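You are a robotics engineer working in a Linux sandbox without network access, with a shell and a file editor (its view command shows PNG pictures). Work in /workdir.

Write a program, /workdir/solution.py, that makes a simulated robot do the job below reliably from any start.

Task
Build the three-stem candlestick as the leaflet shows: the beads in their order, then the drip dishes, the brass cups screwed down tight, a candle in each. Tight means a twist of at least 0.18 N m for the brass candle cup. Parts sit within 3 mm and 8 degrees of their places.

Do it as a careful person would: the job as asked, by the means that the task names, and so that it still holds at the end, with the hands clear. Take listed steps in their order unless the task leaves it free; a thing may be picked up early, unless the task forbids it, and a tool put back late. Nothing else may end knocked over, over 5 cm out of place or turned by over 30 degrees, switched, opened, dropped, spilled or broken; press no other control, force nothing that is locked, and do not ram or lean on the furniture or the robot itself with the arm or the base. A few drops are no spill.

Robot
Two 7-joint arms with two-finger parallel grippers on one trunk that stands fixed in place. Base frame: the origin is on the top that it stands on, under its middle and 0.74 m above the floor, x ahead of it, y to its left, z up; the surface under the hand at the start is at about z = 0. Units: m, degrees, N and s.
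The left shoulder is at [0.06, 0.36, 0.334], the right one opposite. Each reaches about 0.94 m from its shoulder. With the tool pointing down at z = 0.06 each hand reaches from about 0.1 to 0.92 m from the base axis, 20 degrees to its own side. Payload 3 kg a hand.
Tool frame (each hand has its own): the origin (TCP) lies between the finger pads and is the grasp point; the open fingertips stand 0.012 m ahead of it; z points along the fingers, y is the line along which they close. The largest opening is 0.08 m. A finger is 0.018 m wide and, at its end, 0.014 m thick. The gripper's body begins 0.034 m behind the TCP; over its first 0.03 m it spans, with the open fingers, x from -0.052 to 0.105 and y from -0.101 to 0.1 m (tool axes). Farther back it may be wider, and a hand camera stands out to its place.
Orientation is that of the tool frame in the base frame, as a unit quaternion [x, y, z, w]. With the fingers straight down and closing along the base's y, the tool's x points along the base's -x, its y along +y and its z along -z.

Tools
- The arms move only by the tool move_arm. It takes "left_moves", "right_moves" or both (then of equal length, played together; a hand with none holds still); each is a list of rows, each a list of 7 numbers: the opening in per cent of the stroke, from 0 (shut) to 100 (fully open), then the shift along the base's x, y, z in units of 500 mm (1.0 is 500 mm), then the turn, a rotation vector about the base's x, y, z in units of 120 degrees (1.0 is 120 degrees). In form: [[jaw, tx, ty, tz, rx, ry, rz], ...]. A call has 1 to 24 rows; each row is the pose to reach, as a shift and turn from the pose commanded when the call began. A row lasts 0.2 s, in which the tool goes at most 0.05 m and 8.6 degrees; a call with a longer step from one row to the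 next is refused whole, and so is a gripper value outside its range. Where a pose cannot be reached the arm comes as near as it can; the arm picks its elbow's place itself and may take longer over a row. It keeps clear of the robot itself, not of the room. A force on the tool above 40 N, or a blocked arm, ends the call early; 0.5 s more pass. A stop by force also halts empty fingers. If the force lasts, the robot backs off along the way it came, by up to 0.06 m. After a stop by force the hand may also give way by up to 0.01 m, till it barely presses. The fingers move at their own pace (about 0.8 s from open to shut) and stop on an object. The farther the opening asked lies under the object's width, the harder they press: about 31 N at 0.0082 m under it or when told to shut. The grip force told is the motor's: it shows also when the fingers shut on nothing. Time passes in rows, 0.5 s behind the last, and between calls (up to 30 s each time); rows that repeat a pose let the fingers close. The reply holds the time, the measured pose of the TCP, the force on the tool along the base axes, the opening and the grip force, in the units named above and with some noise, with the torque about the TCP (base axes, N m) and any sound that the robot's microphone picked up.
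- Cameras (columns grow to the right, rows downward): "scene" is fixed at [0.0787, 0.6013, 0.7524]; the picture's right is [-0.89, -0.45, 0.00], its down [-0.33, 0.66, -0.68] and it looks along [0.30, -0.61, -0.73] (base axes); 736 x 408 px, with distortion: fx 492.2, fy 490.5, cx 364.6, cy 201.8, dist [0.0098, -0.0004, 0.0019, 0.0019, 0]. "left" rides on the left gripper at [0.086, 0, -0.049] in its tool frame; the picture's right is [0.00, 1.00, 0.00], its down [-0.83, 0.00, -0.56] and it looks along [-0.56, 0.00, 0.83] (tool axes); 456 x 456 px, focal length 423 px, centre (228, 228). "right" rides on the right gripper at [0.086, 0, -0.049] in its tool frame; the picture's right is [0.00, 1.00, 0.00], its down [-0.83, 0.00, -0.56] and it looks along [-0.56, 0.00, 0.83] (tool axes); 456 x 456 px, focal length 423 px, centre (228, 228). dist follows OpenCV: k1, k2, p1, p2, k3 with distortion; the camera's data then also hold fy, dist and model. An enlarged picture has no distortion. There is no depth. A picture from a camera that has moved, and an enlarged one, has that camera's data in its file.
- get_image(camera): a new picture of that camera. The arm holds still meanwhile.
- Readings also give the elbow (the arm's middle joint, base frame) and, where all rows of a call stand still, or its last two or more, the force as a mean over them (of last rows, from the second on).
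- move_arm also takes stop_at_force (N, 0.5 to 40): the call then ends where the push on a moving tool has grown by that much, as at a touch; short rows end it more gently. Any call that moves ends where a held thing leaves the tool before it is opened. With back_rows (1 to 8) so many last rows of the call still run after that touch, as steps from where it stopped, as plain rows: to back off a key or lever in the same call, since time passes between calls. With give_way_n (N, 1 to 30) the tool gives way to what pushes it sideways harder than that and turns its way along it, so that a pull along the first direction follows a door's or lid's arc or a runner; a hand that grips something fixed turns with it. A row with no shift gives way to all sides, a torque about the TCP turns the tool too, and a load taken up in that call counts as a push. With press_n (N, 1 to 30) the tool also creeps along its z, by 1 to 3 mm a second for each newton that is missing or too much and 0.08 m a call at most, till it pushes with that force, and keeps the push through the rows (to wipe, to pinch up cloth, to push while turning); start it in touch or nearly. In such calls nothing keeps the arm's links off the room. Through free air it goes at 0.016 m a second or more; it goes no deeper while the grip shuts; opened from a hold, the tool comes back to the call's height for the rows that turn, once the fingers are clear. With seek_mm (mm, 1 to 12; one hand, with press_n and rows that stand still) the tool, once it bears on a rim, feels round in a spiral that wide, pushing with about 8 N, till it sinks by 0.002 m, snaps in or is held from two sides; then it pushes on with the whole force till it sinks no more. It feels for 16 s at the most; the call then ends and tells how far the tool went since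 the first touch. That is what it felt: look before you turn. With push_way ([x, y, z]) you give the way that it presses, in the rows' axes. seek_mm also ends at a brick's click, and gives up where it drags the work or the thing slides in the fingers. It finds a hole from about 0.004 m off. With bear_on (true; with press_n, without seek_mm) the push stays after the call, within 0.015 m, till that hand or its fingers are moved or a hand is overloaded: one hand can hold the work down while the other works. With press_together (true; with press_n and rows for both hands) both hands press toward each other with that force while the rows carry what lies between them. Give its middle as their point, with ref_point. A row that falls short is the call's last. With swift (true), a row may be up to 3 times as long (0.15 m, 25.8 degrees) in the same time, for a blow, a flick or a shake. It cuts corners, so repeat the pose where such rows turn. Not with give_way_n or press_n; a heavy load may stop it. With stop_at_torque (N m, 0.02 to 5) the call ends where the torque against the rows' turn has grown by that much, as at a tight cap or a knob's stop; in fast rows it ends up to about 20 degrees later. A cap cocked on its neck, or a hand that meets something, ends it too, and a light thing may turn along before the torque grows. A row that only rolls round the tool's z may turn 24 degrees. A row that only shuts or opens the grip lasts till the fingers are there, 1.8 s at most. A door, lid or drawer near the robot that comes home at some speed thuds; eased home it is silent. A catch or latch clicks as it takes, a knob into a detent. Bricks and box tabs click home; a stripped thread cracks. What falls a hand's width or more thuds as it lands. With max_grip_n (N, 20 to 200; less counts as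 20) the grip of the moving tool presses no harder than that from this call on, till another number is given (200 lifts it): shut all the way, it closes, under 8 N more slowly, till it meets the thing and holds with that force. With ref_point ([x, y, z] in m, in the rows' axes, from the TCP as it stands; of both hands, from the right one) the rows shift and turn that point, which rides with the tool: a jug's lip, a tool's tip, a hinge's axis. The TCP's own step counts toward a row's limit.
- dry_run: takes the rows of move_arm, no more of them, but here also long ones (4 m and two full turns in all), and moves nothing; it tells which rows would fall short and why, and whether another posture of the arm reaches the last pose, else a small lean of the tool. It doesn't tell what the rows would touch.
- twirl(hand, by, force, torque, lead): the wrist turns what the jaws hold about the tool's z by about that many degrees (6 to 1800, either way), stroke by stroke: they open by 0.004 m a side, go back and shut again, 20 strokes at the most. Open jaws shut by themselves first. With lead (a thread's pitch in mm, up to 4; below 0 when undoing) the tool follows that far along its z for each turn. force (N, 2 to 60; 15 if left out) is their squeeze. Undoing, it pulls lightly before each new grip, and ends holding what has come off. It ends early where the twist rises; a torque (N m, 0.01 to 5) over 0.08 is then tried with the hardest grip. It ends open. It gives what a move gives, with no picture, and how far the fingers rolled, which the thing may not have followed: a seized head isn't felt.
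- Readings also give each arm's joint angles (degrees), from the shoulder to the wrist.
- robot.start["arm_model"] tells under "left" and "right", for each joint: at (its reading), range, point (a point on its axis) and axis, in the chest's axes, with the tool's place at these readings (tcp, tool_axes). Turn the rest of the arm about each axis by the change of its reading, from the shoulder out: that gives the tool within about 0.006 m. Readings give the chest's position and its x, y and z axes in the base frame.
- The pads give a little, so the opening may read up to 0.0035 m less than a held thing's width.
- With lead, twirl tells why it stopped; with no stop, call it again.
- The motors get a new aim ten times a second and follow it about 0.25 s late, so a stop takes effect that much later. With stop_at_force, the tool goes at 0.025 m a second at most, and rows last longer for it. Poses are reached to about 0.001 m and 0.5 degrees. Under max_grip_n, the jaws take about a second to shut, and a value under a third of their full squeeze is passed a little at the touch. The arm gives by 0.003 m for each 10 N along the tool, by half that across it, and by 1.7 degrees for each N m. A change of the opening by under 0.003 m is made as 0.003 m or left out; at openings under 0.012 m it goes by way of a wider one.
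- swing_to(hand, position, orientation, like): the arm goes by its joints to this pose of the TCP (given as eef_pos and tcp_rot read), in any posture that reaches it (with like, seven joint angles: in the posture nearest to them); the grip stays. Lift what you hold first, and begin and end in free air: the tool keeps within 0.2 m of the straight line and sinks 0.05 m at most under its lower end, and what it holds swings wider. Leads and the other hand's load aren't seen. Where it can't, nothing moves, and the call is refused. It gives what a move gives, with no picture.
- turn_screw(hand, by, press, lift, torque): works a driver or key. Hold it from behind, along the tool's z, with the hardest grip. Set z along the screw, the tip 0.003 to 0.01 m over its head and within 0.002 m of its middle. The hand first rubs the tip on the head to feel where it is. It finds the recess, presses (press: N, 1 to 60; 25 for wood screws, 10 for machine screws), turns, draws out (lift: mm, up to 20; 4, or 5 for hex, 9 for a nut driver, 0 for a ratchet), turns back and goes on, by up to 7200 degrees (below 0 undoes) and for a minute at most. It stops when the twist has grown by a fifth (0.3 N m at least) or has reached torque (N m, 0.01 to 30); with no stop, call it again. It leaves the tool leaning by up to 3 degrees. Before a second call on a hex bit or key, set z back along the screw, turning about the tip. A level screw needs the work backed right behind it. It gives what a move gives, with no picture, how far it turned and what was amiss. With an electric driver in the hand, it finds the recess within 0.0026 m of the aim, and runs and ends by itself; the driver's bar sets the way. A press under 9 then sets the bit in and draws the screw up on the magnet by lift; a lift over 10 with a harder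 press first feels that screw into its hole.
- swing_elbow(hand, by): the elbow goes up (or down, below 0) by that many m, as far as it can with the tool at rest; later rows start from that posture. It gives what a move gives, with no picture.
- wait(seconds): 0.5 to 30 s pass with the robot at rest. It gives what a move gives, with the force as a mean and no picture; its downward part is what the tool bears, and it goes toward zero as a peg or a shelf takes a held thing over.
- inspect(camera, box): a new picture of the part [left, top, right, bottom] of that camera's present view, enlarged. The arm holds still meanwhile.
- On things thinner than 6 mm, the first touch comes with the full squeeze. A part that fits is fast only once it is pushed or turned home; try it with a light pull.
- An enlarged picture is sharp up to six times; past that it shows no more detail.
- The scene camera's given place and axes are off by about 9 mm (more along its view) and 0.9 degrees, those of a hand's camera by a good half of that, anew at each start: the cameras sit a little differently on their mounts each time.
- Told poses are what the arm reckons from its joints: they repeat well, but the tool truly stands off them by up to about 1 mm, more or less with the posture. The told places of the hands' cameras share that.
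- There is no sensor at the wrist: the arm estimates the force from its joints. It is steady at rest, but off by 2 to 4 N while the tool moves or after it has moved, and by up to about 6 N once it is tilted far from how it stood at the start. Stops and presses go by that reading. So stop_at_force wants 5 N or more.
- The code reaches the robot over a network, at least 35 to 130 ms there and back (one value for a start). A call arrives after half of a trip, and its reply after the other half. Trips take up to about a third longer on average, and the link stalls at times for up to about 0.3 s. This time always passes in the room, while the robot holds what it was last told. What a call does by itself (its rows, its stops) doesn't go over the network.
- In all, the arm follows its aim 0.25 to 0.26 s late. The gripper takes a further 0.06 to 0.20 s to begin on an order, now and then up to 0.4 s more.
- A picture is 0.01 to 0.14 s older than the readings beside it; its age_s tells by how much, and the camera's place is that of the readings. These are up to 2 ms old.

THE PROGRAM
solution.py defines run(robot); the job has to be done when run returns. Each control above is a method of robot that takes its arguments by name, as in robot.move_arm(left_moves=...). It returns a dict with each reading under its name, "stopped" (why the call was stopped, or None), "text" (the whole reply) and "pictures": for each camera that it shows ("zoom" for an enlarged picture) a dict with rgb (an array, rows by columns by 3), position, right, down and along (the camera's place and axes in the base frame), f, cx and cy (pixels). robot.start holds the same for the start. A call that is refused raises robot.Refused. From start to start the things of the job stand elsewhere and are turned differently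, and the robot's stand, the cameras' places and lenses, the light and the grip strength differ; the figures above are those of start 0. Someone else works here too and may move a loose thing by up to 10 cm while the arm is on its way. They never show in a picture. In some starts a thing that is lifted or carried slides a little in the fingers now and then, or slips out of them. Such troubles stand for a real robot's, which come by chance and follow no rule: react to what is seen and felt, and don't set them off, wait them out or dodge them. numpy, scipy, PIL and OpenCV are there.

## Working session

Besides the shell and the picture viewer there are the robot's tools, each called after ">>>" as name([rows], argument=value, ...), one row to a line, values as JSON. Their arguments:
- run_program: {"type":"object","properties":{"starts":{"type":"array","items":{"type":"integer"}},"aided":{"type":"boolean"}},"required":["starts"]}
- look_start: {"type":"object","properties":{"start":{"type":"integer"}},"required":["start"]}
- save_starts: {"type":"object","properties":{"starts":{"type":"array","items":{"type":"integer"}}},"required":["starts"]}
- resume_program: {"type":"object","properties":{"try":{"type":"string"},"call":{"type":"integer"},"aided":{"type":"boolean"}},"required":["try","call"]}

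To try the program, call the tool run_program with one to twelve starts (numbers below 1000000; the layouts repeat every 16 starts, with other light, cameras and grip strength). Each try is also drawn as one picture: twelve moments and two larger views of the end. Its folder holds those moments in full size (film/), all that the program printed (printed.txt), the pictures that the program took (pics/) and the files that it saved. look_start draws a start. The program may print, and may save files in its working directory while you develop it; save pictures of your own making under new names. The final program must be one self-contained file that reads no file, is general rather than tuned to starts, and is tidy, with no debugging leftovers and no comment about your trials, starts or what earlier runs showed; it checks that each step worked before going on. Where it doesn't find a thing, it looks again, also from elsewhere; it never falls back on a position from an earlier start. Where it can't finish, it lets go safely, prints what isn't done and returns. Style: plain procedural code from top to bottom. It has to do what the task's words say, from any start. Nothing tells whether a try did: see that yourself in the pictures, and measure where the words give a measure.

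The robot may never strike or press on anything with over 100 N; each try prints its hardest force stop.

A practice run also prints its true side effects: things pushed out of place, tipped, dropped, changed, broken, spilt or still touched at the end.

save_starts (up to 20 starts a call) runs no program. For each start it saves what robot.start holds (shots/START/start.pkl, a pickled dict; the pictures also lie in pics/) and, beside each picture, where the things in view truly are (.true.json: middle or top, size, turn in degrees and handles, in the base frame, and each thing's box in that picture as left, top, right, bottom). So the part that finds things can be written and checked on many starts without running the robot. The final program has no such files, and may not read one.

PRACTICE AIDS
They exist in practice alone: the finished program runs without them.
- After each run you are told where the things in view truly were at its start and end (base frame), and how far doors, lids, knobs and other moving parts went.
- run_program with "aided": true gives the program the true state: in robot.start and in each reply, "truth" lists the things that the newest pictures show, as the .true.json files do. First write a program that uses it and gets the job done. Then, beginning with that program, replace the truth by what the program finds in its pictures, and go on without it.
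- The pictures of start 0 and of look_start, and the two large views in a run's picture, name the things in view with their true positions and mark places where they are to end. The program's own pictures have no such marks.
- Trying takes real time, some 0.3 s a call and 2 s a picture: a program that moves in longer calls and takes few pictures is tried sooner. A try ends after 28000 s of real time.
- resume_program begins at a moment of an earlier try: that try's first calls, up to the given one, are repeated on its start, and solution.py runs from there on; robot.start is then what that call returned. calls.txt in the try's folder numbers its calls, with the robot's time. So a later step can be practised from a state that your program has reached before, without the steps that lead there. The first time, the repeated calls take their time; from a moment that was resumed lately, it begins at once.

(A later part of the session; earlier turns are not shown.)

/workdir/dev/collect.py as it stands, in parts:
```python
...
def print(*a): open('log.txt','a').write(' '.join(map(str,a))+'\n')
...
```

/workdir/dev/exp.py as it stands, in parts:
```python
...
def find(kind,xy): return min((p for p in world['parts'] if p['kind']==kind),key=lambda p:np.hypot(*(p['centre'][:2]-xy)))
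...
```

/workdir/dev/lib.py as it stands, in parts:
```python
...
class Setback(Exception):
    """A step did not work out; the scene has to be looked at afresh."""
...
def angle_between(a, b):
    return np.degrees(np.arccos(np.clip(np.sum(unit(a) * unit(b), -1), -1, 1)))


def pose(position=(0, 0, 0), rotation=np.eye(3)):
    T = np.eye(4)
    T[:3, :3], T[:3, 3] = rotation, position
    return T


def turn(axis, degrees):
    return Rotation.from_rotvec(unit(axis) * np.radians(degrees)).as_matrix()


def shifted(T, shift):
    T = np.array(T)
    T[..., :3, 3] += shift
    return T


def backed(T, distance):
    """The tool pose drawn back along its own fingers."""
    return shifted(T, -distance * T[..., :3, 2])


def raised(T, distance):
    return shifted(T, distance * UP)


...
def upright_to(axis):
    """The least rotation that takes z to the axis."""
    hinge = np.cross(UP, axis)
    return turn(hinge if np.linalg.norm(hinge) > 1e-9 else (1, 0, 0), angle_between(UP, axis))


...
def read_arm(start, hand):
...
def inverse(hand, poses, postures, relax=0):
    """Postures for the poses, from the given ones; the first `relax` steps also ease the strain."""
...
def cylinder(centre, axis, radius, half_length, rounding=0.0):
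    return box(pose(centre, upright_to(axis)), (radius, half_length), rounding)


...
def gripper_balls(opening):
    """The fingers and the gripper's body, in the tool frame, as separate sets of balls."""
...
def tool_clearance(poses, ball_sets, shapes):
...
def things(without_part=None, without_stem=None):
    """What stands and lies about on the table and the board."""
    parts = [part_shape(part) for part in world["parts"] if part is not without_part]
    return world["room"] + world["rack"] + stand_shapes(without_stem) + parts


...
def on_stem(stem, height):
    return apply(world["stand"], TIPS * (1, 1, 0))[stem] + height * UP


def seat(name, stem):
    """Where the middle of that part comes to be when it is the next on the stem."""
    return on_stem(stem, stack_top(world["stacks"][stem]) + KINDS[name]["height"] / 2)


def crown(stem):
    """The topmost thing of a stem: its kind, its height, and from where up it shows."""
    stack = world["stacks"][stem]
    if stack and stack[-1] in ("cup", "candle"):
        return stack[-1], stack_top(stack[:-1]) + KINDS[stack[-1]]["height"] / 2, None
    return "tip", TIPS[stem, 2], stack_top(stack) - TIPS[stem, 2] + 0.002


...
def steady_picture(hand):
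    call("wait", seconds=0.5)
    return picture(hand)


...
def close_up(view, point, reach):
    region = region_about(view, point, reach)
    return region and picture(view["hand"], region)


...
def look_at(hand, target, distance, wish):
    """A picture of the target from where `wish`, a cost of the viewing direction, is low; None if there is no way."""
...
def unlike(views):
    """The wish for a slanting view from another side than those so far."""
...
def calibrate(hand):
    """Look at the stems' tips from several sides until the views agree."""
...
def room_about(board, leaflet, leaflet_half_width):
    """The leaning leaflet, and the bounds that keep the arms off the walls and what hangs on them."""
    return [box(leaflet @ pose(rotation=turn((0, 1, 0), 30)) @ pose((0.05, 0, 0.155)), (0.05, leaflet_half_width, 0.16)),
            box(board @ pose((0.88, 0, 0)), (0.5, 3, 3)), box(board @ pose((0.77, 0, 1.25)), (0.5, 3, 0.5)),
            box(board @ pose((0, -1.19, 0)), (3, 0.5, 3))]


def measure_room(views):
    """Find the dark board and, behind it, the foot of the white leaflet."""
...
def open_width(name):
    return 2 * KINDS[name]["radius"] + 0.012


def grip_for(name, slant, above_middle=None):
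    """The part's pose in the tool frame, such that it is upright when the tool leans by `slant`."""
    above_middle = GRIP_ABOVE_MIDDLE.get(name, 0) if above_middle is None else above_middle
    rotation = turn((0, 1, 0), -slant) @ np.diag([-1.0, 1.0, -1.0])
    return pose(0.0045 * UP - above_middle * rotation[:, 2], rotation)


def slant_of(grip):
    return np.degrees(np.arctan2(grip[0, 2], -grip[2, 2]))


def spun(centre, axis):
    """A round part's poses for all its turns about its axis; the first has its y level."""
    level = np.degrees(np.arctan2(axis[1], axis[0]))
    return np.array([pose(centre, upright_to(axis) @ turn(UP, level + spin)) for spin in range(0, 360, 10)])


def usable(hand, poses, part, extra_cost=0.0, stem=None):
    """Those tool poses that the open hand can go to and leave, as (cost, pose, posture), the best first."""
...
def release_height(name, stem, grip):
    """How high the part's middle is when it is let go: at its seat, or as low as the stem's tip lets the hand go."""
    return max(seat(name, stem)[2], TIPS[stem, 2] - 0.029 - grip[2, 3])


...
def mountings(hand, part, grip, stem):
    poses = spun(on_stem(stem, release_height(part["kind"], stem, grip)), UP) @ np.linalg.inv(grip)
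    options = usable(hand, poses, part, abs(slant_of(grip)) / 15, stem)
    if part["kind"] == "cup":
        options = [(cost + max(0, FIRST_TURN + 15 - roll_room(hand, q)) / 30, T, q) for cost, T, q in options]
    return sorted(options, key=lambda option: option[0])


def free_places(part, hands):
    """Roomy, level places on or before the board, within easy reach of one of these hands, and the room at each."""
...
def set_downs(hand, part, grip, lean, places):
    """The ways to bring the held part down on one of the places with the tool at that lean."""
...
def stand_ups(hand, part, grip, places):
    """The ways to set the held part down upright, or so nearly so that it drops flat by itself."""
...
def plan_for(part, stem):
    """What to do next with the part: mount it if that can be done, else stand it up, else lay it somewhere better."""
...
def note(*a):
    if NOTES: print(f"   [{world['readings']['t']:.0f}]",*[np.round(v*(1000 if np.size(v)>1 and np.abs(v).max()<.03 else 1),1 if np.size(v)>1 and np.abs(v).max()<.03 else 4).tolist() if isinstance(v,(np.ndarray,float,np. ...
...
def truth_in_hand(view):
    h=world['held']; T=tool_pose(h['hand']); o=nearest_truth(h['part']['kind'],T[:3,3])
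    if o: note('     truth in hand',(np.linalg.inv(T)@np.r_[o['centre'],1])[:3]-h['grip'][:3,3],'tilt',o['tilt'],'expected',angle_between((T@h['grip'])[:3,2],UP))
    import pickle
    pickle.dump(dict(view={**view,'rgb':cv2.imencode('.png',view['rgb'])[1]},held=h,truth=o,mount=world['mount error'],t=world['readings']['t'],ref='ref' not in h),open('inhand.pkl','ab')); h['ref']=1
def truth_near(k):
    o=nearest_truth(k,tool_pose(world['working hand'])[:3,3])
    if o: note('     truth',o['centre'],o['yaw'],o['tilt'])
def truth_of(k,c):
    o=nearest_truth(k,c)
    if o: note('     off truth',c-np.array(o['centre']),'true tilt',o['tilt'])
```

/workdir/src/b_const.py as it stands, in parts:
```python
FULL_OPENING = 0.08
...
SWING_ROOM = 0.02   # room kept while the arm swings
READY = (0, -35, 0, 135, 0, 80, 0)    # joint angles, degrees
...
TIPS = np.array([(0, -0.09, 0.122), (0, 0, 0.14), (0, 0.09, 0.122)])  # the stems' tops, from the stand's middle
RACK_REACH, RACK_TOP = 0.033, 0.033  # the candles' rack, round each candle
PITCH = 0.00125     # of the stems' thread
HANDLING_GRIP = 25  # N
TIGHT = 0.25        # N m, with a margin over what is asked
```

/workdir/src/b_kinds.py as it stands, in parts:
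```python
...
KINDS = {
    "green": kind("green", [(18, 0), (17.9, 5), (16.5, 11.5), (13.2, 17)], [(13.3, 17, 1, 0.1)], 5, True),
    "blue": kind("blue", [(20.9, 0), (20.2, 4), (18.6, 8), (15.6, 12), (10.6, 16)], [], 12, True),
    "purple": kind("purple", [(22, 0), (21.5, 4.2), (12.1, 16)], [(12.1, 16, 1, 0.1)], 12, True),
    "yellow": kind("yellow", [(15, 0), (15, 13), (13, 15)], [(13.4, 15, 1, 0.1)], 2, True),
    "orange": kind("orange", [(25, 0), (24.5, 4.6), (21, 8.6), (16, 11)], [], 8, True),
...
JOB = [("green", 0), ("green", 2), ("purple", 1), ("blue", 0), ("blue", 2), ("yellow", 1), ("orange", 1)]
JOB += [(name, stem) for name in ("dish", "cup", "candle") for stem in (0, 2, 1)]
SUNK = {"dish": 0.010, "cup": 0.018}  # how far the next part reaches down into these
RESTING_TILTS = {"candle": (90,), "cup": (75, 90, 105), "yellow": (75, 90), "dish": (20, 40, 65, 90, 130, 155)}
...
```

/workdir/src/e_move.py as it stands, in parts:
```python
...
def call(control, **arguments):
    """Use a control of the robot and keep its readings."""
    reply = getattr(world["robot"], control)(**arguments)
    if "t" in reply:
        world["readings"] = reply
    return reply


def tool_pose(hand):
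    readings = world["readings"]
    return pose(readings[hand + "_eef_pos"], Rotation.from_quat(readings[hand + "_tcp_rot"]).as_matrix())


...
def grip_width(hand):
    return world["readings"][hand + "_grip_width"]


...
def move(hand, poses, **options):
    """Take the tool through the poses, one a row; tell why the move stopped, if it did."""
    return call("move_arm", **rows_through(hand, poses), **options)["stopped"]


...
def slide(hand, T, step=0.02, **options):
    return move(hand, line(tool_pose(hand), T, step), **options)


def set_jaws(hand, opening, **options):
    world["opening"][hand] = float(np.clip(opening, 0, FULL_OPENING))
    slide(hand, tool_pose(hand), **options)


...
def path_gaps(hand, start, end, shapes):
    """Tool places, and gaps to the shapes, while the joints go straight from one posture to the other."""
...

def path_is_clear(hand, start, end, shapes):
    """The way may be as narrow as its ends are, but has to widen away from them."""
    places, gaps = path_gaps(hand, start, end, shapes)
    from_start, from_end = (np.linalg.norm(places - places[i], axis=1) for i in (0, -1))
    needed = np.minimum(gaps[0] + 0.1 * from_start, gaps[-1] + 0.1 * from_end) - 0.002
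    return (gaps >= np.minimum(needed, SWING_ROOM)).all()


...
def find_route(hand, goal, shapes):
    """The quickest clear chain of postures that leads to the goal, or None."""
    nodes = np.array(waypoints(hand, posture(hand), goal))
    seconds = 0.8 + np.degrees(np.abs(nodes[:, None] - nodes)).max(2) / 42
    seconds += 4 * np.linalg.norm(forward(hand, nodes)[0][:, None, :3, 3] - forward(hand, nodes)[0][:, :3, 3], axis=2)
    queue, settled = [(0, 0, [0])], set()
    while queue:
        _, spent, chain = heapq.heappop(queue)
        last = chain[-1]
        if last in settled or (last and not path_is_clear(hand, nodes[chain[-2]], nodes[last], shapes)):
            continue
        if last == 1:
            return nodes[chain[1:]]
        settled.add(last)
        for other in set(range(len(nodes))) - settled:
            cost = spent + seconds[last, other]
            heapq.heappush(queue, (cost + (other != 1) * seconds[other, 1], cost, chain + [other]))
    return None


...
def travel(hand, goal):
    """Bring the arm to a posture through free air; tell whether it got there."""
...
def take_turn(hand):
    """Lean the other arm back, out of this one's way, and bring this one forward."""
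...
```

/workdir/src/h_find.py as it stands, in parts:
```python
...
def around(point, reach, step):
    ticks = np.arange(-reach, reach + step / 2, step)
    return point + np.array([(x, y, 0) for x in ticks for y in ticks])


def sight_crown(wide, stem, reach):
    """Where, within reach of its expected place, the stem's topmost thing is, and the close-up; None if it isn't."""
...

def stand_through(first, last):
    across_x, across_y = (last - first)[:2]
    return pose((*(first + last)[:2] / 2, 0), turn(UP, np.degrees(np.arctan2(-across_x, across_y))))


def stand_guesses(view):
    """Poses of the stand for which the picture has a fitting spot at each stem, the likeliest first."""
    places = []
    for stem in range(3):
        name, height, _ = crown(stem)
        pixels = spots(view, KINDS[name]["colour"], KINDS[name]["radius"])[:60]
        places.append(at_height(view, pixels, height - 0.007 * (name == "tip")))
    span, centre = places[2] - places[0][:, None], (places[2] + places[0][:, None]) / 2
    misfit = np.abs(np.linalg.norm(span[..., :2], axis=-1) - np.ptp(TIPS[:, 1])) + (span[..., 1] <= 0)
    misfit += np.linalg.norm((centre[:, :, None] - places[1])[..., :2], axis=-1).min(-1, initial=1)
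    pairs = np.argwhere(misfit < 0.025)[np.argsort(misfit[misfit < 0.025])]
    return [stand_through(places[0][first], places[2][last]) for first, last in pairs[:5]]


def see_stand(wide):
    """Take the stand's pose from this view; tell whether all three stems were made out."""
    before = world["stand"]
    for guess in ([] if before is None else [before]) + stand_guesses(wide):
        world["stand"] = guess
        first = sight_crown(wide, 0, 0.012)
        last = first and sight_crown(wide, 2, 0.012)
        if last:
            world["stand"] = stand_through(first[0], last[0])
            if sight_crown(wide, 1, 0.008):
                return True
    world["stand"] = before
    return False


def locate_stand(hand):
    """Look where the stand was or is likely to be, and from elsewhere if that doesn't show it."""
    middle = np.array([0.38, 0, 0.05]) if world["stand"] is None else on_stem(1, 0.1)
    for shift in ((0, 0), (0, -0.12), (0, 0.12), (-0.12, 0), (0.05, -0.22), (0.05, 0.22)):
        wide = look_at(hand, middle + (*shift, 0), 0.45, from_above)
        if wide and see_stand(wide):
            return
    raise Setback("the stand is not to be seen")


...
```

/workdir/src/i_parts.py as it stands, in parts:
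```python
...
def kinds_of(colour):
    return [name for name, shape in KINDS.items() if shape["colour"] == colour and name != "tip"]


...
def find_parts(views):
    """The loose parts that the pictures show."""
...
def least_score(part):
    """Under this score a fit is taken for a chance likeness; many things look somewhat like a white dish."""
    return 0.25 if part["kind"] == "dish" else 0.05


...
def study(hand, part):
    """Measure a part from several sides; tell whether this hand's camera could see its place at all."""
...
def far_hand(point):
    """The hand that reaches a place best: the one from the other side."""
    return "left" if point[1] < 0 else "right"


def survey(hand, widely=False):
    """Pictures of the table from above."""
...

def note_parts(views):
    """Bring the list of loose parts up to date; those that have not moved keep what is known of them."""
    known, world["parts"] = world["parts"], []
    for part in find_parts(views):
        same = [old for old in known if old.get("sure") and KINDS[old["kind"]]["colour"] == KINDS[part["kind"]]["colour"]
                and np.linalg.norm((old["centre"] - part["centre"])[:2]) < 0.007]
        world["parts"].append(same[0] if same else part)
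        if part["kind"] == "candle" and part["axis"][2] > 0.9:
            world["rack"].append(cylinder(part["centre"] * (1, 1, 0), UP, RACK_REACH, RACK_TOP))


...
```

```bash
cd /workdir && cp -r src /workdir/dev/src_v1 && python3 - <<'E'
import re
def sub(f,a,b):
    s=open(f).read(); assert s.count(a)==1,(f,a,s.count(a)); open(f,'w').write(s.replace(a,b))
sub('src/e_move.py','''def path_is_clear(hand, start, end, shapes):
    """The way may be as narrow as its ends are, but has to widen away from them."""
    places, gaps = path_gaps(hand, start, end, shapes)
    from_start, from_end = (np.linalg.norm(places - places[i], axis=1) for i in (0, -1))
    needed = np.minimum(gaps[0] + 0.1 * from_start, gaps[-1] + 0.1 * from_end) - 0.002
    return (gaps >= np.minimum(needed, SWING_ROOM)).all()
''','''def leg_is_clear(leg, route_ends):
    """A way may be as narrow as the ends of the whole route are, but has to widen away from them."""
    places, gaps = leg
    needed = np.min([gap[0] + 0.1 * np.linalg.norm(places - place[0], axis=1) for place, gap in route_ends], 0)
    return (gaps >= np.minimum(needed - 0.002, SWING_ROOM)).all()
''')
sub('src/e_move.py','''    queue, settled = [(0, 0, [0])], set()
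''','''    ends = [path_gaps(hand, q, q, shapes) for q in nodes[:2]]
    queue, settled = [(0, 0, [0])], set()
''')
sub('src/e_move.py','''not path_is_clear(hand, nodes[chain[-2]], nodes[last], shapes)):''','''not leg_is_clear(path_gaps(hand, *nodes[chain[-2:]], shapes), ends)):''')
sub('src/b_kinds.py','"cup": 0.018}','"cup": 0.020}')
sub('src/h_find.py','''def stand_through(first, last):
    across_x, across_y = (last - first)[:2]
    return pose((*(first + last)[:2] / 2, 0), turn(UP, np.degrees(np.arctan2(-across_x, across_y))))
''','''def stand_through(stems, first, last):
    """The stand's pose with these two stems at these two places."""
    along = (last - first) * np.sign(stems[1] - stems[0])
    rotation = turn(UP, np.degrees(np.arctan2(-along[0], along[1])))
    return pose(((first + last) / 2 - rotation @ TIPS[stems].mean(0)) * (1, 1, 0), rotation)
''')
sub('src/h_find.py','stand_through(places[0][first], places[2][last])','stand_through([0, 2], places[0][first], places[2][last])')
sub('src/h_find.py','''def see_stand(wide):
    """Take the stand's pose from this view; tell whether all three stems were made out."""
    before = world["stand"]
    for guess in ([] if before is None else [before]) + stand_guesses(wide):
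        world["stand"] = guess
        first = sight_crown(wide, 0, 0.012)
        last = first and sight_crown(wide, 2, 0.012)
        if last:
            world["stand"] = stand_through(first[0], last[0])
            if sight_crown(wide, 1, 0.008):
                return True
''','''def see_stand(wide, stems):
    """Take the stand's pose from this view; tell whether all of these stems were made out."""
    before = world["stand"]
    for guess in ([] if before is None else [before]) + stand_guesses(wide):
        world["stand"] = guess
        first = sight_crown(wide, stems[0], 0.012)
        last = first and sight_crown(wide, stems[1], 0.012)
        if last:
            world["stand"] = stand_through(stems[:2], first[0], last[0])
            if all(sight_crown(wide, stem, 0.008) for stem in stems[2:]):
                return True
''')
sub('src/h_find.py','''def locate_stand(hand):''','''def locate_stand(hand, stem_in_doubt=None):''')
sub('src/h_find.py','''        if wide and see_stand(wide):''','''        if wide and see_stand(wide, [stem for stem in (0, 2, 1) if stem != stem_in_doubt]):''')

s=open('src/i_parts.py').read()
s=s[:s.index('def note_parts(views):')]+'''def colour_of(part):
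    return KINDS[part["kind"]]["colour"]


def doubt(part):
    part.update(sure=False, tried=[])


def forget(part):
    world["parts"] = [other for other in world["parts"] if other is not part]


def namesakes(part, parts, reach):
    """Those of the parts that have this one's colour and lie within reach of it."""
    return [other for other in parts if other is not part and colour_of(other) == colour_of(part)
            and np.linalg.norm((other["centre"] - part["centre"])[:2]) < reach]


def note_parts(views):
    """Bring the list of loose parts up to date; those that have not moved keep what is known of them."""
    known, found = world["parts"], find_parts(views)
    world["parts"] = [next((old for old in namesakes(part, known, 0.007) if old["sure"]), part) for part in found]
    world["parts"] += [{**old, "score": 0, "sure": False, "tried": []} for old in known if not namesakes(old, found, 0.007)]
    world["rack"] += [cylinder(part["centre"] * (1, 1, 0), UP, RACK_REACH, RACK_TOP)
                      for part in found if part["kind"] == "candle" and part["axis"][2] > 0.9]


def is_spurious(part):
    """Whether it is another sighting of a known part, or all loose parts of its colour are accounted for."""
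    sure = [other for other in world["parts"] if other["sure"]]
    names = kinds_of(colour_of(part))
    loose = sum(name in names for name, _ in JOB) - sum(name in names for stack in world["stacks"] for name in stack)
    return bool(namesakes(part, sure, 0.012)) or len(namesakes(part, sure, np.inf)) >= loose


def study_new_parts():
    """Study what has only been seen from afar, the plain sightings first, with both hands where doubt remains."""
    for faint_too in (False, True):
        first = world["working hand"]
        for hand, any_side in ((first, False), (OTHER[first], True), (first, True)):
            for part in sorted(world["parts"], key=lambda part: part["centre"][1]):
                due = (faint_too or part["score"] > least_score(part)) and (any_side or far_hand(part["centre"]) == hand)
                if not part["sure"] and is_spurious(part):
                    forget(part)
                elif not part["sure"] and due and hand not in part["tried"]:
                    take_turn(hand)
                    part["tried"].append(hand)
                    if study(hand, part) and (part["score"] < least_score(part) or is_spurious(part)):
                        forget(part)
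'''
open('src/i_parts.py','w').write(s)
sub('src/b_const.py','''HANDLING_GRIP = 25  # N
''','''SEATED = 0.0025     # a part is home within this of its seat
HANDLING_GRIP = 25  # N
''')
E
cat > src/k_act.py <<'E'


# ------------------------------------------------------------------ handling

def checked(stopped, doing):
    if stopped:
        raise Setback(f"stopped while {doing}: {stopped}")


def go_near(hand, options, offset):
    """Travel to the offset pose of the best option that can be got to; return that option's pose."""
    for _, T, q in options[:8]:
        near, reached = inverse(hand, offset(T)[None], [q])
        if reached[0] and travel(hand, near[0]):
            checked(slide(hand, offset(T)), "closing in")
            if np.linalg.norm((tool_pose(hand) - offset(T))[:3, 3]) < 0.004:
                return T
    raise Setback(f"the {hand} arm found no way")


def last_look(hand, part):
    """See that the part is still there, and where exactly; return how far it is from where it was expected."""
    view = close_up(steady_picture(hand), part["centre"], 0.06 if part["kind"] == "candle" else 0.045)
    doubt(part)
    if view:
        guesses = around(part["centre"], 0.012, 0.006)
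        centre, axis, score = fit(part["kind"], [view], guesses, part["axis"], (0.02, 0.02, 1e-4, 0.1), (5, 2.5, 1.2, 0.8))
        note("last look", part["kind"], centre - part["centre"], angle_between(axis, part["axis"]), score)
        truth_of(part["kind"], centre)
        if score > 0.08 and np.linalg.norm(centre - part["centre"]) < 0.012 and angle_between(axis, part["axis"]) < 15:
            return centre - part["centre"]
    raise Setback(f"the {part['kind']} part is not where it was")


def grasp(hand, part, grip, options):
    name = part["kind"]
    take_turn(hand)
    set_jaws(hand, open_width(name))
    T = go_near(hand, options, lambda T: backed(T, APPROACH))
    T = shifted(T, last_look(hand, part))
    checked(slide(hand, backed(T, APPROACH - 0.005)), "lining up")
    checked(slide(hand, T, 0.003, stop_at_force=8), "reaching for a part")
    set_jaws(hand, 0, max_grip_n=HANDLING_GRIP)
    note("grip", grip_width(hand), (np.linalg.inv(T) @ tool_pose(hand)[:, 3])[:3])
    if abs(grip_width(hand) + 0.001 - 2 * KINDS[name]["radius"]) > 0.004:
        set_jaws(hand, open_width(name))
        raise Setback(f"the fingers did not close on the {name} part as they should")
    world["held"] = {"hand": hand, "part": part, "grip": grip}
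    truth_in_hand()


def is_held():
    held = world["held"]
    return bool(held) and grip_width(held["hand"]) > KINDS[held["part"]["kind"]]["radius"]


def lift(hand, way):
    checked(slide(hand, way(tool_pose(hand), APPROACH), 0.01), "lifting a part")
    if not is_held():
        raise Setback("the part has left the fingers")


def part_with():
    """From here on the part is not being carried; it is taken to be where the fingers have it now."""
    held, world["held"] = world["held"], None
    place = tool_pose(held["hand"]) @ held["grip"]
    held["part"].update(centre=place[:3, 3], axis=place[:3, 2])


def let_go(hand):
    set_jaws(hand, grip_width(hand) + 0.013 * is_held())
    if world["held"]:
        part_with()
    checked(slide(hand, backed(tool_pose(hand), APPROACH), 0.012), "drawing back")


def set_down(hand, options):
    T = go_near(hand, options, lambda T: backed(T, APPROACH))
    truth_in_hand()
    checked(slide(hand, backed(T, 0.015), 0.004, stop_at_force=8), "lowering a part")
    stopped = slide(hand, raised(T, -0.001), 0.0015, stop_at_force=5)
    note("set down", stopped, tool_pose(hand)[:3, 3] - T[:3, 3])
    if not is_held():
        raise Setback("the part has left the fingers")
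    let_go(hand)


# ----------------------------------------------------------- work on a stem

def line_up(hand, stem):
    """Look at the stem; return the tool's pose with the held part's foot on the stem's top."""
    held = world["held"]
    seen = sight_crown(steady_picture(hand), stem, 0.012)
    truth_in_hand()
    if not seen:
        raise Setback("the stem is not where it was")
    top = seen[0] + (KINDS["cup"]["height"] / 2 if crown(stem)[0] == "cup" else 0) * UP
    now = tool_pose(hand) @ held["grip"]
    upright = pose(top + KINDS[held["part"]["kind"]]["height"] / 2 * UP, upright_to(now[:3, 2]).T @ now[:3, :3])
    return upright @ np.linalg.inv(held["grip"])


def sink(hand, height):
    """Lower the held part until it bears, or the tool is down at that height."""
    T = tool_pose(hand)
    stopped = slide(hand, raised(T, height - T[2, 3]), 0.0025, stop_at_force=7)
    note("sink", tool_pose(hand)[2, 3] - height, stopped, world["readings"][hand + "_wrist_force"])
    if not is_held():
        raise Setback("the part has left the fingers")


def feel_in(hand):
    """Feel round for the hole; tell whether the part went into it."""
    stopped = move(hand, np.array([tool_pose(hand)] * 2), press_n=8, seek_mm=6, push_way=[0, 0, -1])
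    note("seek", stopped, tool_pose(hand)[:3, 3])
    return "sank" in (stopped or "")


def roll(hand, degrees, **options):
    T = tool_pose(hand)
    turns = np.linspace(0, degrees, int(np.ceil(abs(degrees) / 16)) + 1)[1:]
    return move(hand, np.array([T @ pose(rotation=turn(UP, by)) for by in turns]), **options)


def enter(hand, name, touching, way_down):
    """Bring the part down from the tool's height at which it touches; tell whether it went on, or in."""
    def depth():
        return touching - tool_pose(hand)[2, 3]

    lowest = touching - way_down - 0.006 * (name == "candle")
    sink(hand, lowest)
    if name == "cup":
        return depth() < 0.0065 and feel_in(hand)
    if depth() < 0.009 and feel_in(hand):
        sink(hand, lowest)
    return depth() > 0.009


def put_on(hand, stem, options):
    """Bring the held part over the stem and down on it as far as it has to go."""
    name, grip = world["held"]["part"]["kind"], world["held"]["grip"]
    foot = crown(stem)[1] + (KINDS["cup"]["height"] / 2 if name == "candle" else 0)
    way_down = foot + KINDS[name]["height"] / 2 - release_height(name, stem, grip)
    go_near(hand, options, lambda T: raised(T, way_down + HOVER_GAP))
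    for _ in range(2):
        T = line_up(hand, stem)
        checked(slide(hand, raised(T, 0.012), 0.01), "nearing the stem")
        if enter(hand, name, T[2, 3], way_down):
            note("put on", name, T[:3, 3] - tool_pose(hand)[:3, 3], way_down)
            truth_near(name)
            return
        if name == "cup":
            roll(hand, -16)
        checked(slide(hand, raised(T, HOVER_GAP), 0.01), "lifting a part")
    raise Setback(f"the {name} part did not go onto its stem")


def screw_down(hand):
    """Run the cup down until it bears on the dish and the twist has risen to TIGHT."""
    for by, torque in ((1500, TIGHT), (800, TIGHT), (120, TIGHT - 0.05)):
        stopped = call("twirl", hand=hand, by=by, force=60, torque=torque, lead=PITCH / MM)["stopped"]
        world["opening"][hand] = open_width("cup")
        note("twirl", tool_pose(hand)[:3, 3], world["readings"]["text"][world["readings"]["text"].find("fingers rolled"):])
        truth_near("cup"); truth_near("base")
        if stopped:
            break
    world["tight"] = "rose to the torque asked" in (stopped or "")


def unscrew(hand):
    """Undo a cup that has got tight before it was home, and keep hold of it."""
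    world["tight"] = False
    for _ in range(3):
        stopped = call("twirl", hand=hand, by=-1000, force=60, lead=-PITCH / MM)["stopped"]
        note("untwirl", tool_pose(hand)[:3, 3], world["readings"]["text"][world["readings"]["text"].find("fingers rolled"):])
        if stopped:
            break


def rise_on_stem(hand, name, stem):
    """How far above its seat a part of that kind stands upright on the stem; None if it doesn't."""
    place, views = seat(name, stem), []
    guesses = np.concatenate([around(place + rise * UP, 0.004, 0.004) for rise in (0, 0.006, 0.012, 0.02)])
    for count in range(5):
        wide = look_at(hand, place, 0.21, unlike(views)) if count else steady_picture(hand)
        view = wide and close_up(wide, place, 0.06 if name == "candle" else 0.045)
        views += [view] if view else []
        if view and len(views) > 1:
            centre, axis, score = fit(name, views[-2:], guesses, UP, (0.008, 0.008, 0.02, 0.1), (4, 2, 1.2, 0.8))
            note("seated", name, centre - place, angle_between(axis, UP), score)
            truth_of(name, centre)
            if score > least_score(name) + 0.15 and np.linalg.norm((centre - place)[:2]) < 0.008 and angle_between(axis, UP) < 7:
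                return centre[2] - place[2]
    return None


def is_home(name, rise):
    return rise is not None and abs(rise) < SEATED and (name != "cup" or world["tight"])


def confirm(hand, name, stem):
    if not is_home(name, rise_on_stem(hand, name, stem)):
        raise Setback(f"the {name} part does not sit on its stem as it should")
    if name == "cup":
        locate_stand(hand, stem)


def mount(hand, stem, options):
    name = world["held"]["part"]["kind"]
    put_on(hand, stem, options)
    if name == "cup":
        part_with()
        checked(roll(hand, FIRST_TURN, press_n=3, max_grip_n=200), "starting the thread")
        screw_down(hand)
    let_go(hand)
    confirm(hand, name, stem)
E
cat src/b_const.py; grep -n "least_score" src/*.py; cat dev/exp4.py | head -60
```

```text
FULL_OPENING = 0.08
FAR_ENOUGH = 0.03   # gaps beyond this count as free
SWING_ROOM = 0.02   # room kept while the arm swings
READY = (0, -35, 0, 135, 0, 80, 0)    # joint angles, degrees
PARKED = (0, -80, 0, 120, 0, 80, 0)
CAMERA_MOUNT = np.array([[0, -0.829, -0.5592, 0.086], [1, 0, 0, 0], [0, -0.5592, 0.829, -0.049], [0, 0, 0, 1]])

BOARD_HALF = (0.14, 0.32, 0.012)
LEAFLET_HALF_WIDTH = 0.21
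STAND_HALF = (0.04, 0.118, 0.042)
TIPS = np.array([(0, -0.09, 0.122), (0, 0, 0.14), (0, 0.09, 0.122)])  # the stems' tops, from the stand's middle
RACK_REACH, RACK_TOP = 0.033, 0.033  # the candles' rack, round each candle
PITCH = 0.00125     # of the stems' thread
SEATED = 0.0025     # a part is home within this of its seat
HANDLING_GRIP = 25  # N
TIGHT = 0.25        # N m, with a margin over what is asked
src/i_parts.py:114:def least_score(part):
src/i_parts.py:124:    part["sure"] = spread > 25 and part["score"] > least_score(part) + 0.15
src/i_parts.py:151:        if part["sure"] or (count > 0 and part["score"] < least_score(part)):
src/i_parts.py:211:                due = (faint_too or part["score"] > least_score(part)) and (any_side or far_hand(part["centre"]) == hand)
src/i_parts.py:217:                    if study(hand, part) and (part["score"] < least_score(part) or is_spurious(part)):
src/k_act.py:192:            if score > least_score(name) + 0.15 and np.linalg.norm((centre - place)[:2]) < 0.008 and angle_between(axis, UP) < 7:

def run(robot):
    h='left'
    world.update({"robot": robot, "readings": robot.start, "held": None, "working hand":h,"opening": dict.fromkeys(HANDS, 0)})
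    def log(tag):
        r=call('get_image',camera='scene'); b=[o for o in r['truth'] if 'base' in o['name'] or 'stick' in o['name']]
        call('get_image',camera=h); r=call('wait',seconds=.5); c=nearest_truth('cup',tool_pose(h)[:3,3])
        print(tag,'t',r['t'],r[h+'_wrist_force'],r[h+'_eef_pos'],'cup',c and (c['centre'],c['yaw'],c['tilt']),'base',b and (b[0]['centre'],b[0]['yaw']))
        return c
    call('wait',seconds=.5)
    H=tool_pose(h)
    for off in [(0,0),(.0015,0),(0,-.0025),(-.002,.001),(.010,0)]:
        c=log('hover')
        T=shifted(tool_pose(h),np.array([.385+off[0],-.09+off[1],.139])-c['centre'])
        slide(h,raised(T,.006),.01)
        s=slide(h,raised(T,-.008),.0025,stop_at_force=7)
        print('OFF',off,'sunk',round(T[2,3]-tool_pose(h)[2,3],4)); log('   touch')
        s=move(h,np.array([tool_pose(h)]*2),press_n=8,seek_mm=6)
        t=world['readings']['text']; print('   ',s,'|',t[t.find('chest axes'):].split('\n',1)[-1]); print('    sunk',round(T[2,3]-tool_pose(h)[2,3],4)); log('   seek')
        roll(h,-30,10); print(slide(h,raised(tool_pose(h),.01),.002,stop_at_force=5)); log('   up')
        slide(h,H,.01)
```

```bash
cd /workdir && python3 - <<'E'
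def sub(f,a,b,n=1):
    s=open(f).read(); assert s.count(a)==n,(f,a,s.count(a)); open(f,'w').write(s.replace(a,b))
sub('src/i_parts.py','def least_score(part):','def least_score(name):')
sub('src/i_parts.py','return 0.25 if part["kind"] == "dish" else 0.05','return 0.25 if name == "dish" else 0.05')
sub('src/i_parts.py','least_score(part)','least_score(part["kind"])',4)
sub('src/k_act.py','''def let_go(hand):
    set_jaws(hand, grip_width(hand) + 0.013 * is_held())
    if world["held"]:
        part_with()
''','''def let_go(hand, name):
    if world["held"]:
        part_with()
    set_jaws(hand, open_width(name))
''')
sub('src/k_act.py','''        raise Setback("the part has left the fingers")
    let_go(hand)
''','''        raise Setback("the part has left the fingers")
    let_go(hand, world["held"]["part"]["kind"])
''')
sub('src/k_act.py','''    let_go(hand)
    confirm''','''    let_go(hand, name)
    confirm''')
sub('src/k_act.py','''def lift(hand, way):
    checked(slide(hand, way(tool_pose(hand), APPROACH), 0.01), "lifting a part")
    if not is_held():
        raise Setback("the part has left the fingers")
''','''def check_grip():
    if not is_held():
        raise Setback("the part has left the fingers")


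def lift(hand, way):
    checked(slide(hand, way(tool_pose(hand), APPROACH), 0.01), "lifting a part")
    check_grip()
''')
sub('src/k_act.py','''    if not is_held():
        raise Setback("the part has left the fingers")
    let_go(''','''    check_grip()
    let_go(''')
sub('src/k_act.py','''"_wrist_force"])
    if not is_held():
        raise Setback("the part has left the fingers")
''','''"_wrist_force"])
    check_grip()
''')
E
cat > src/l_job.py <<'E'


# ------------------------------------------------------------------- the job

def get_bearings():
    """Find the stand, calibrate both cameras on it, and survey the table."""
    world["room"] = room_about(pose((0.3, 0, 0)), pose((0.46, 0, 0)), 0.6) + [box(pose((0.4, 0, 0)), (0.25, 0.6, 0.14))]
    take_turn("left")
    locate_stand("left")
    views = survey("left")
    measure_room(views)
    calibrate("left")
    measure_room(views)
    note_parts(views)
    take_turn("right")
    calibrate("right")
    study_new_parts()


def advance(name, stem):
    """Bring a part of that kind one move nearer to its stem; tell whether it is home."""
    study_new_parts()
    choices = []
    for part in sorted(world["parts"], key=lambda part: (-round(part["axis"][2], 1), np.linalg.norm(part["centre"] - on_stem(stem, 0)))):
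        plan = part["kind"] == name and plan_for(part, stem)
        if plan:
            note("plan", name, part["centre"], part["axis"], plan["hand"], slant_of(plan["grip"]), plan["cost"], plan.get("stem"))
            choices.append((plan["cost"] + 5 * (not part["sure"]), part, plan))
            if choices[-1][0] < 4:
                break
    if not choices:
        raise Setback(f"no {name} part is to be found within reach")
    _, part, plan = min(choices, key=lambda choice: choice[0])
    grasp(plan["hand"], part, plan["grip"], plan["picks"])
    lift(plan["hand"], raised if name == "candle" else backed)
    if "stem" in plan:
        mount(plan["hand"], stem, plan["goals"])
    else:
        set_down(plan["hand"], plan["goals"])
    return "stem" in plan


def make_safe():
    """Put down what the hand still holds, and bring it clear of what it was working on."""
    hand, held = world["working hand"], world["held"]
    call("wait", seconds=1)
    if is_held():
        lift(hand, raised)
        places = free_places(held["part"], HANDS)
        set_down(hand, stand_ups(hand, held["part"], held["grip"], places) or set_downs(hand, held["part"], held["grip"], 0, places))
    elif held:
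        part_with()
    if tool_clearance(tool_pose(hand)[None], gripper_balls(grip_width(hand)), world["floors"] + things())[0] < SWING_ROOM:
        set_jaws(hand, max(world["opening"][hand], grip_width(hand) + 0.008))
        slide(hand, backed(tool_pose(hand), APPROACH), 0.004, stop_at_force=10)


def finish(name, stem, rise):
    """Take hold of a part that is on its stem but not home; screw it down, or take it off to start afresh."""
    part = {"kind": name, "centre": seat(name, stem) + rise * UP, "axis": UP, "score": 0, "sure": False, "tried": []}
    world["parts"] = [other for other in world["parts"] if np.linalg.norm(other["centre"] - part["centre"]) > 0.025] + [part]
    grip = grip_for(name, 0)
    options = {hand: usable(hand, spun(part["centre"], UP) @ np.linalg.inv(grip), part, 0, stem) for hand in HANDS}
    hand = min(HANDS, key=lambda hand: options[hand][0][0] if options[hand] else np.inf)
    grasp(hand, part, grip, options[hand])
    if name != "cup" or world["tight"]:
        if name == "cup":
            unscrew(hand)
        lift(hand, raised)
        mount(hand, stem, mountings(hand, part, grip, stem))
    else:
        part_with()
        screw_down(hand)
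        let_go(hand, name)
        confirm(hand, name, stem)


def recover(name, stem):
    """After a setback, look at everything afresh; tell whether the part is home after all."""
    make_safe()
    hand = world["working hand"]
    take_turn(hand)
    locate_stand(hand, stem)
    rise = rise_on_stem(hand, name, stem)
    if rise is None:
        world["tight"] = False
        note_parts(survey(hand, widely=not any(part["kind"] == name for part in world["parts"])))
    elif not is_home(name, rise):
        finish(name, stem, rise)
    return rise is not None


def do_step(name, stem):
    """Carry out one step of the leaflet; tell whether it has been seen to be done."""
    world["tight"], action = False, advance
    for _ in range(MOST_ATTEMPTS):
        try:
            if action(name, stem):
                world["parts"] = [part for part in world["parts"] if np.linalg.norm(part["centre"] - seat(name, stem)) > 0.07
                                  or part["centre"][2] < 0.075 and np.linalg.norm((part["centre"] - seat(name, stem))[:2]) > 0.015]
                world["stacks"][stem].append(name)
                return True
            action = advance
        except Setback as setback:
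            print(f"{name} for stem {stem + 1}: {setback}")
            action = recover
    return False


def withdraw():
    make_safe()
    take_turn(world["working hand"])
    travel(world["working hand"], np.radians(READY))


def persist(action):
    """Try something up to three times; tell whether it worked."""
    for _ in range(3):
        try:
            action()
            return True
        except Setback as setback:
            print(setback)
    return False


def run(robot):
    world.update({"robot": robot, "readings": robot.start, "held": None, "stand": None, "parts": [], "stacks": [[], [], []],
                  "floors": [box(pose((0, 0, -0.5)), (3, 3, 0.5))], "rack": [],
                  "arms": {hand: read_arm(robot.start, hand) for hand in HANDS}, "working hand": "left",
                  "opening": dict.fromkeys(HANDS, FULL_OPENING), "mount error": dict.fromkeys(HANDS, np.eye(4))})
    steps = list(JOB)
    if persist(get_bearings):
        while steps and do_step(*steps[0]):
            steps.pop(0)
    persist(withdraw)
    for name, stem in steps:
        print(f"not done: {name} on stem {stem + 1}")
E
cat >> src/b_const.py <<'E'
MOST_ATTEMPTS = 24  # moves and fresh looks for one step
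E
```

```text
(no output)
```

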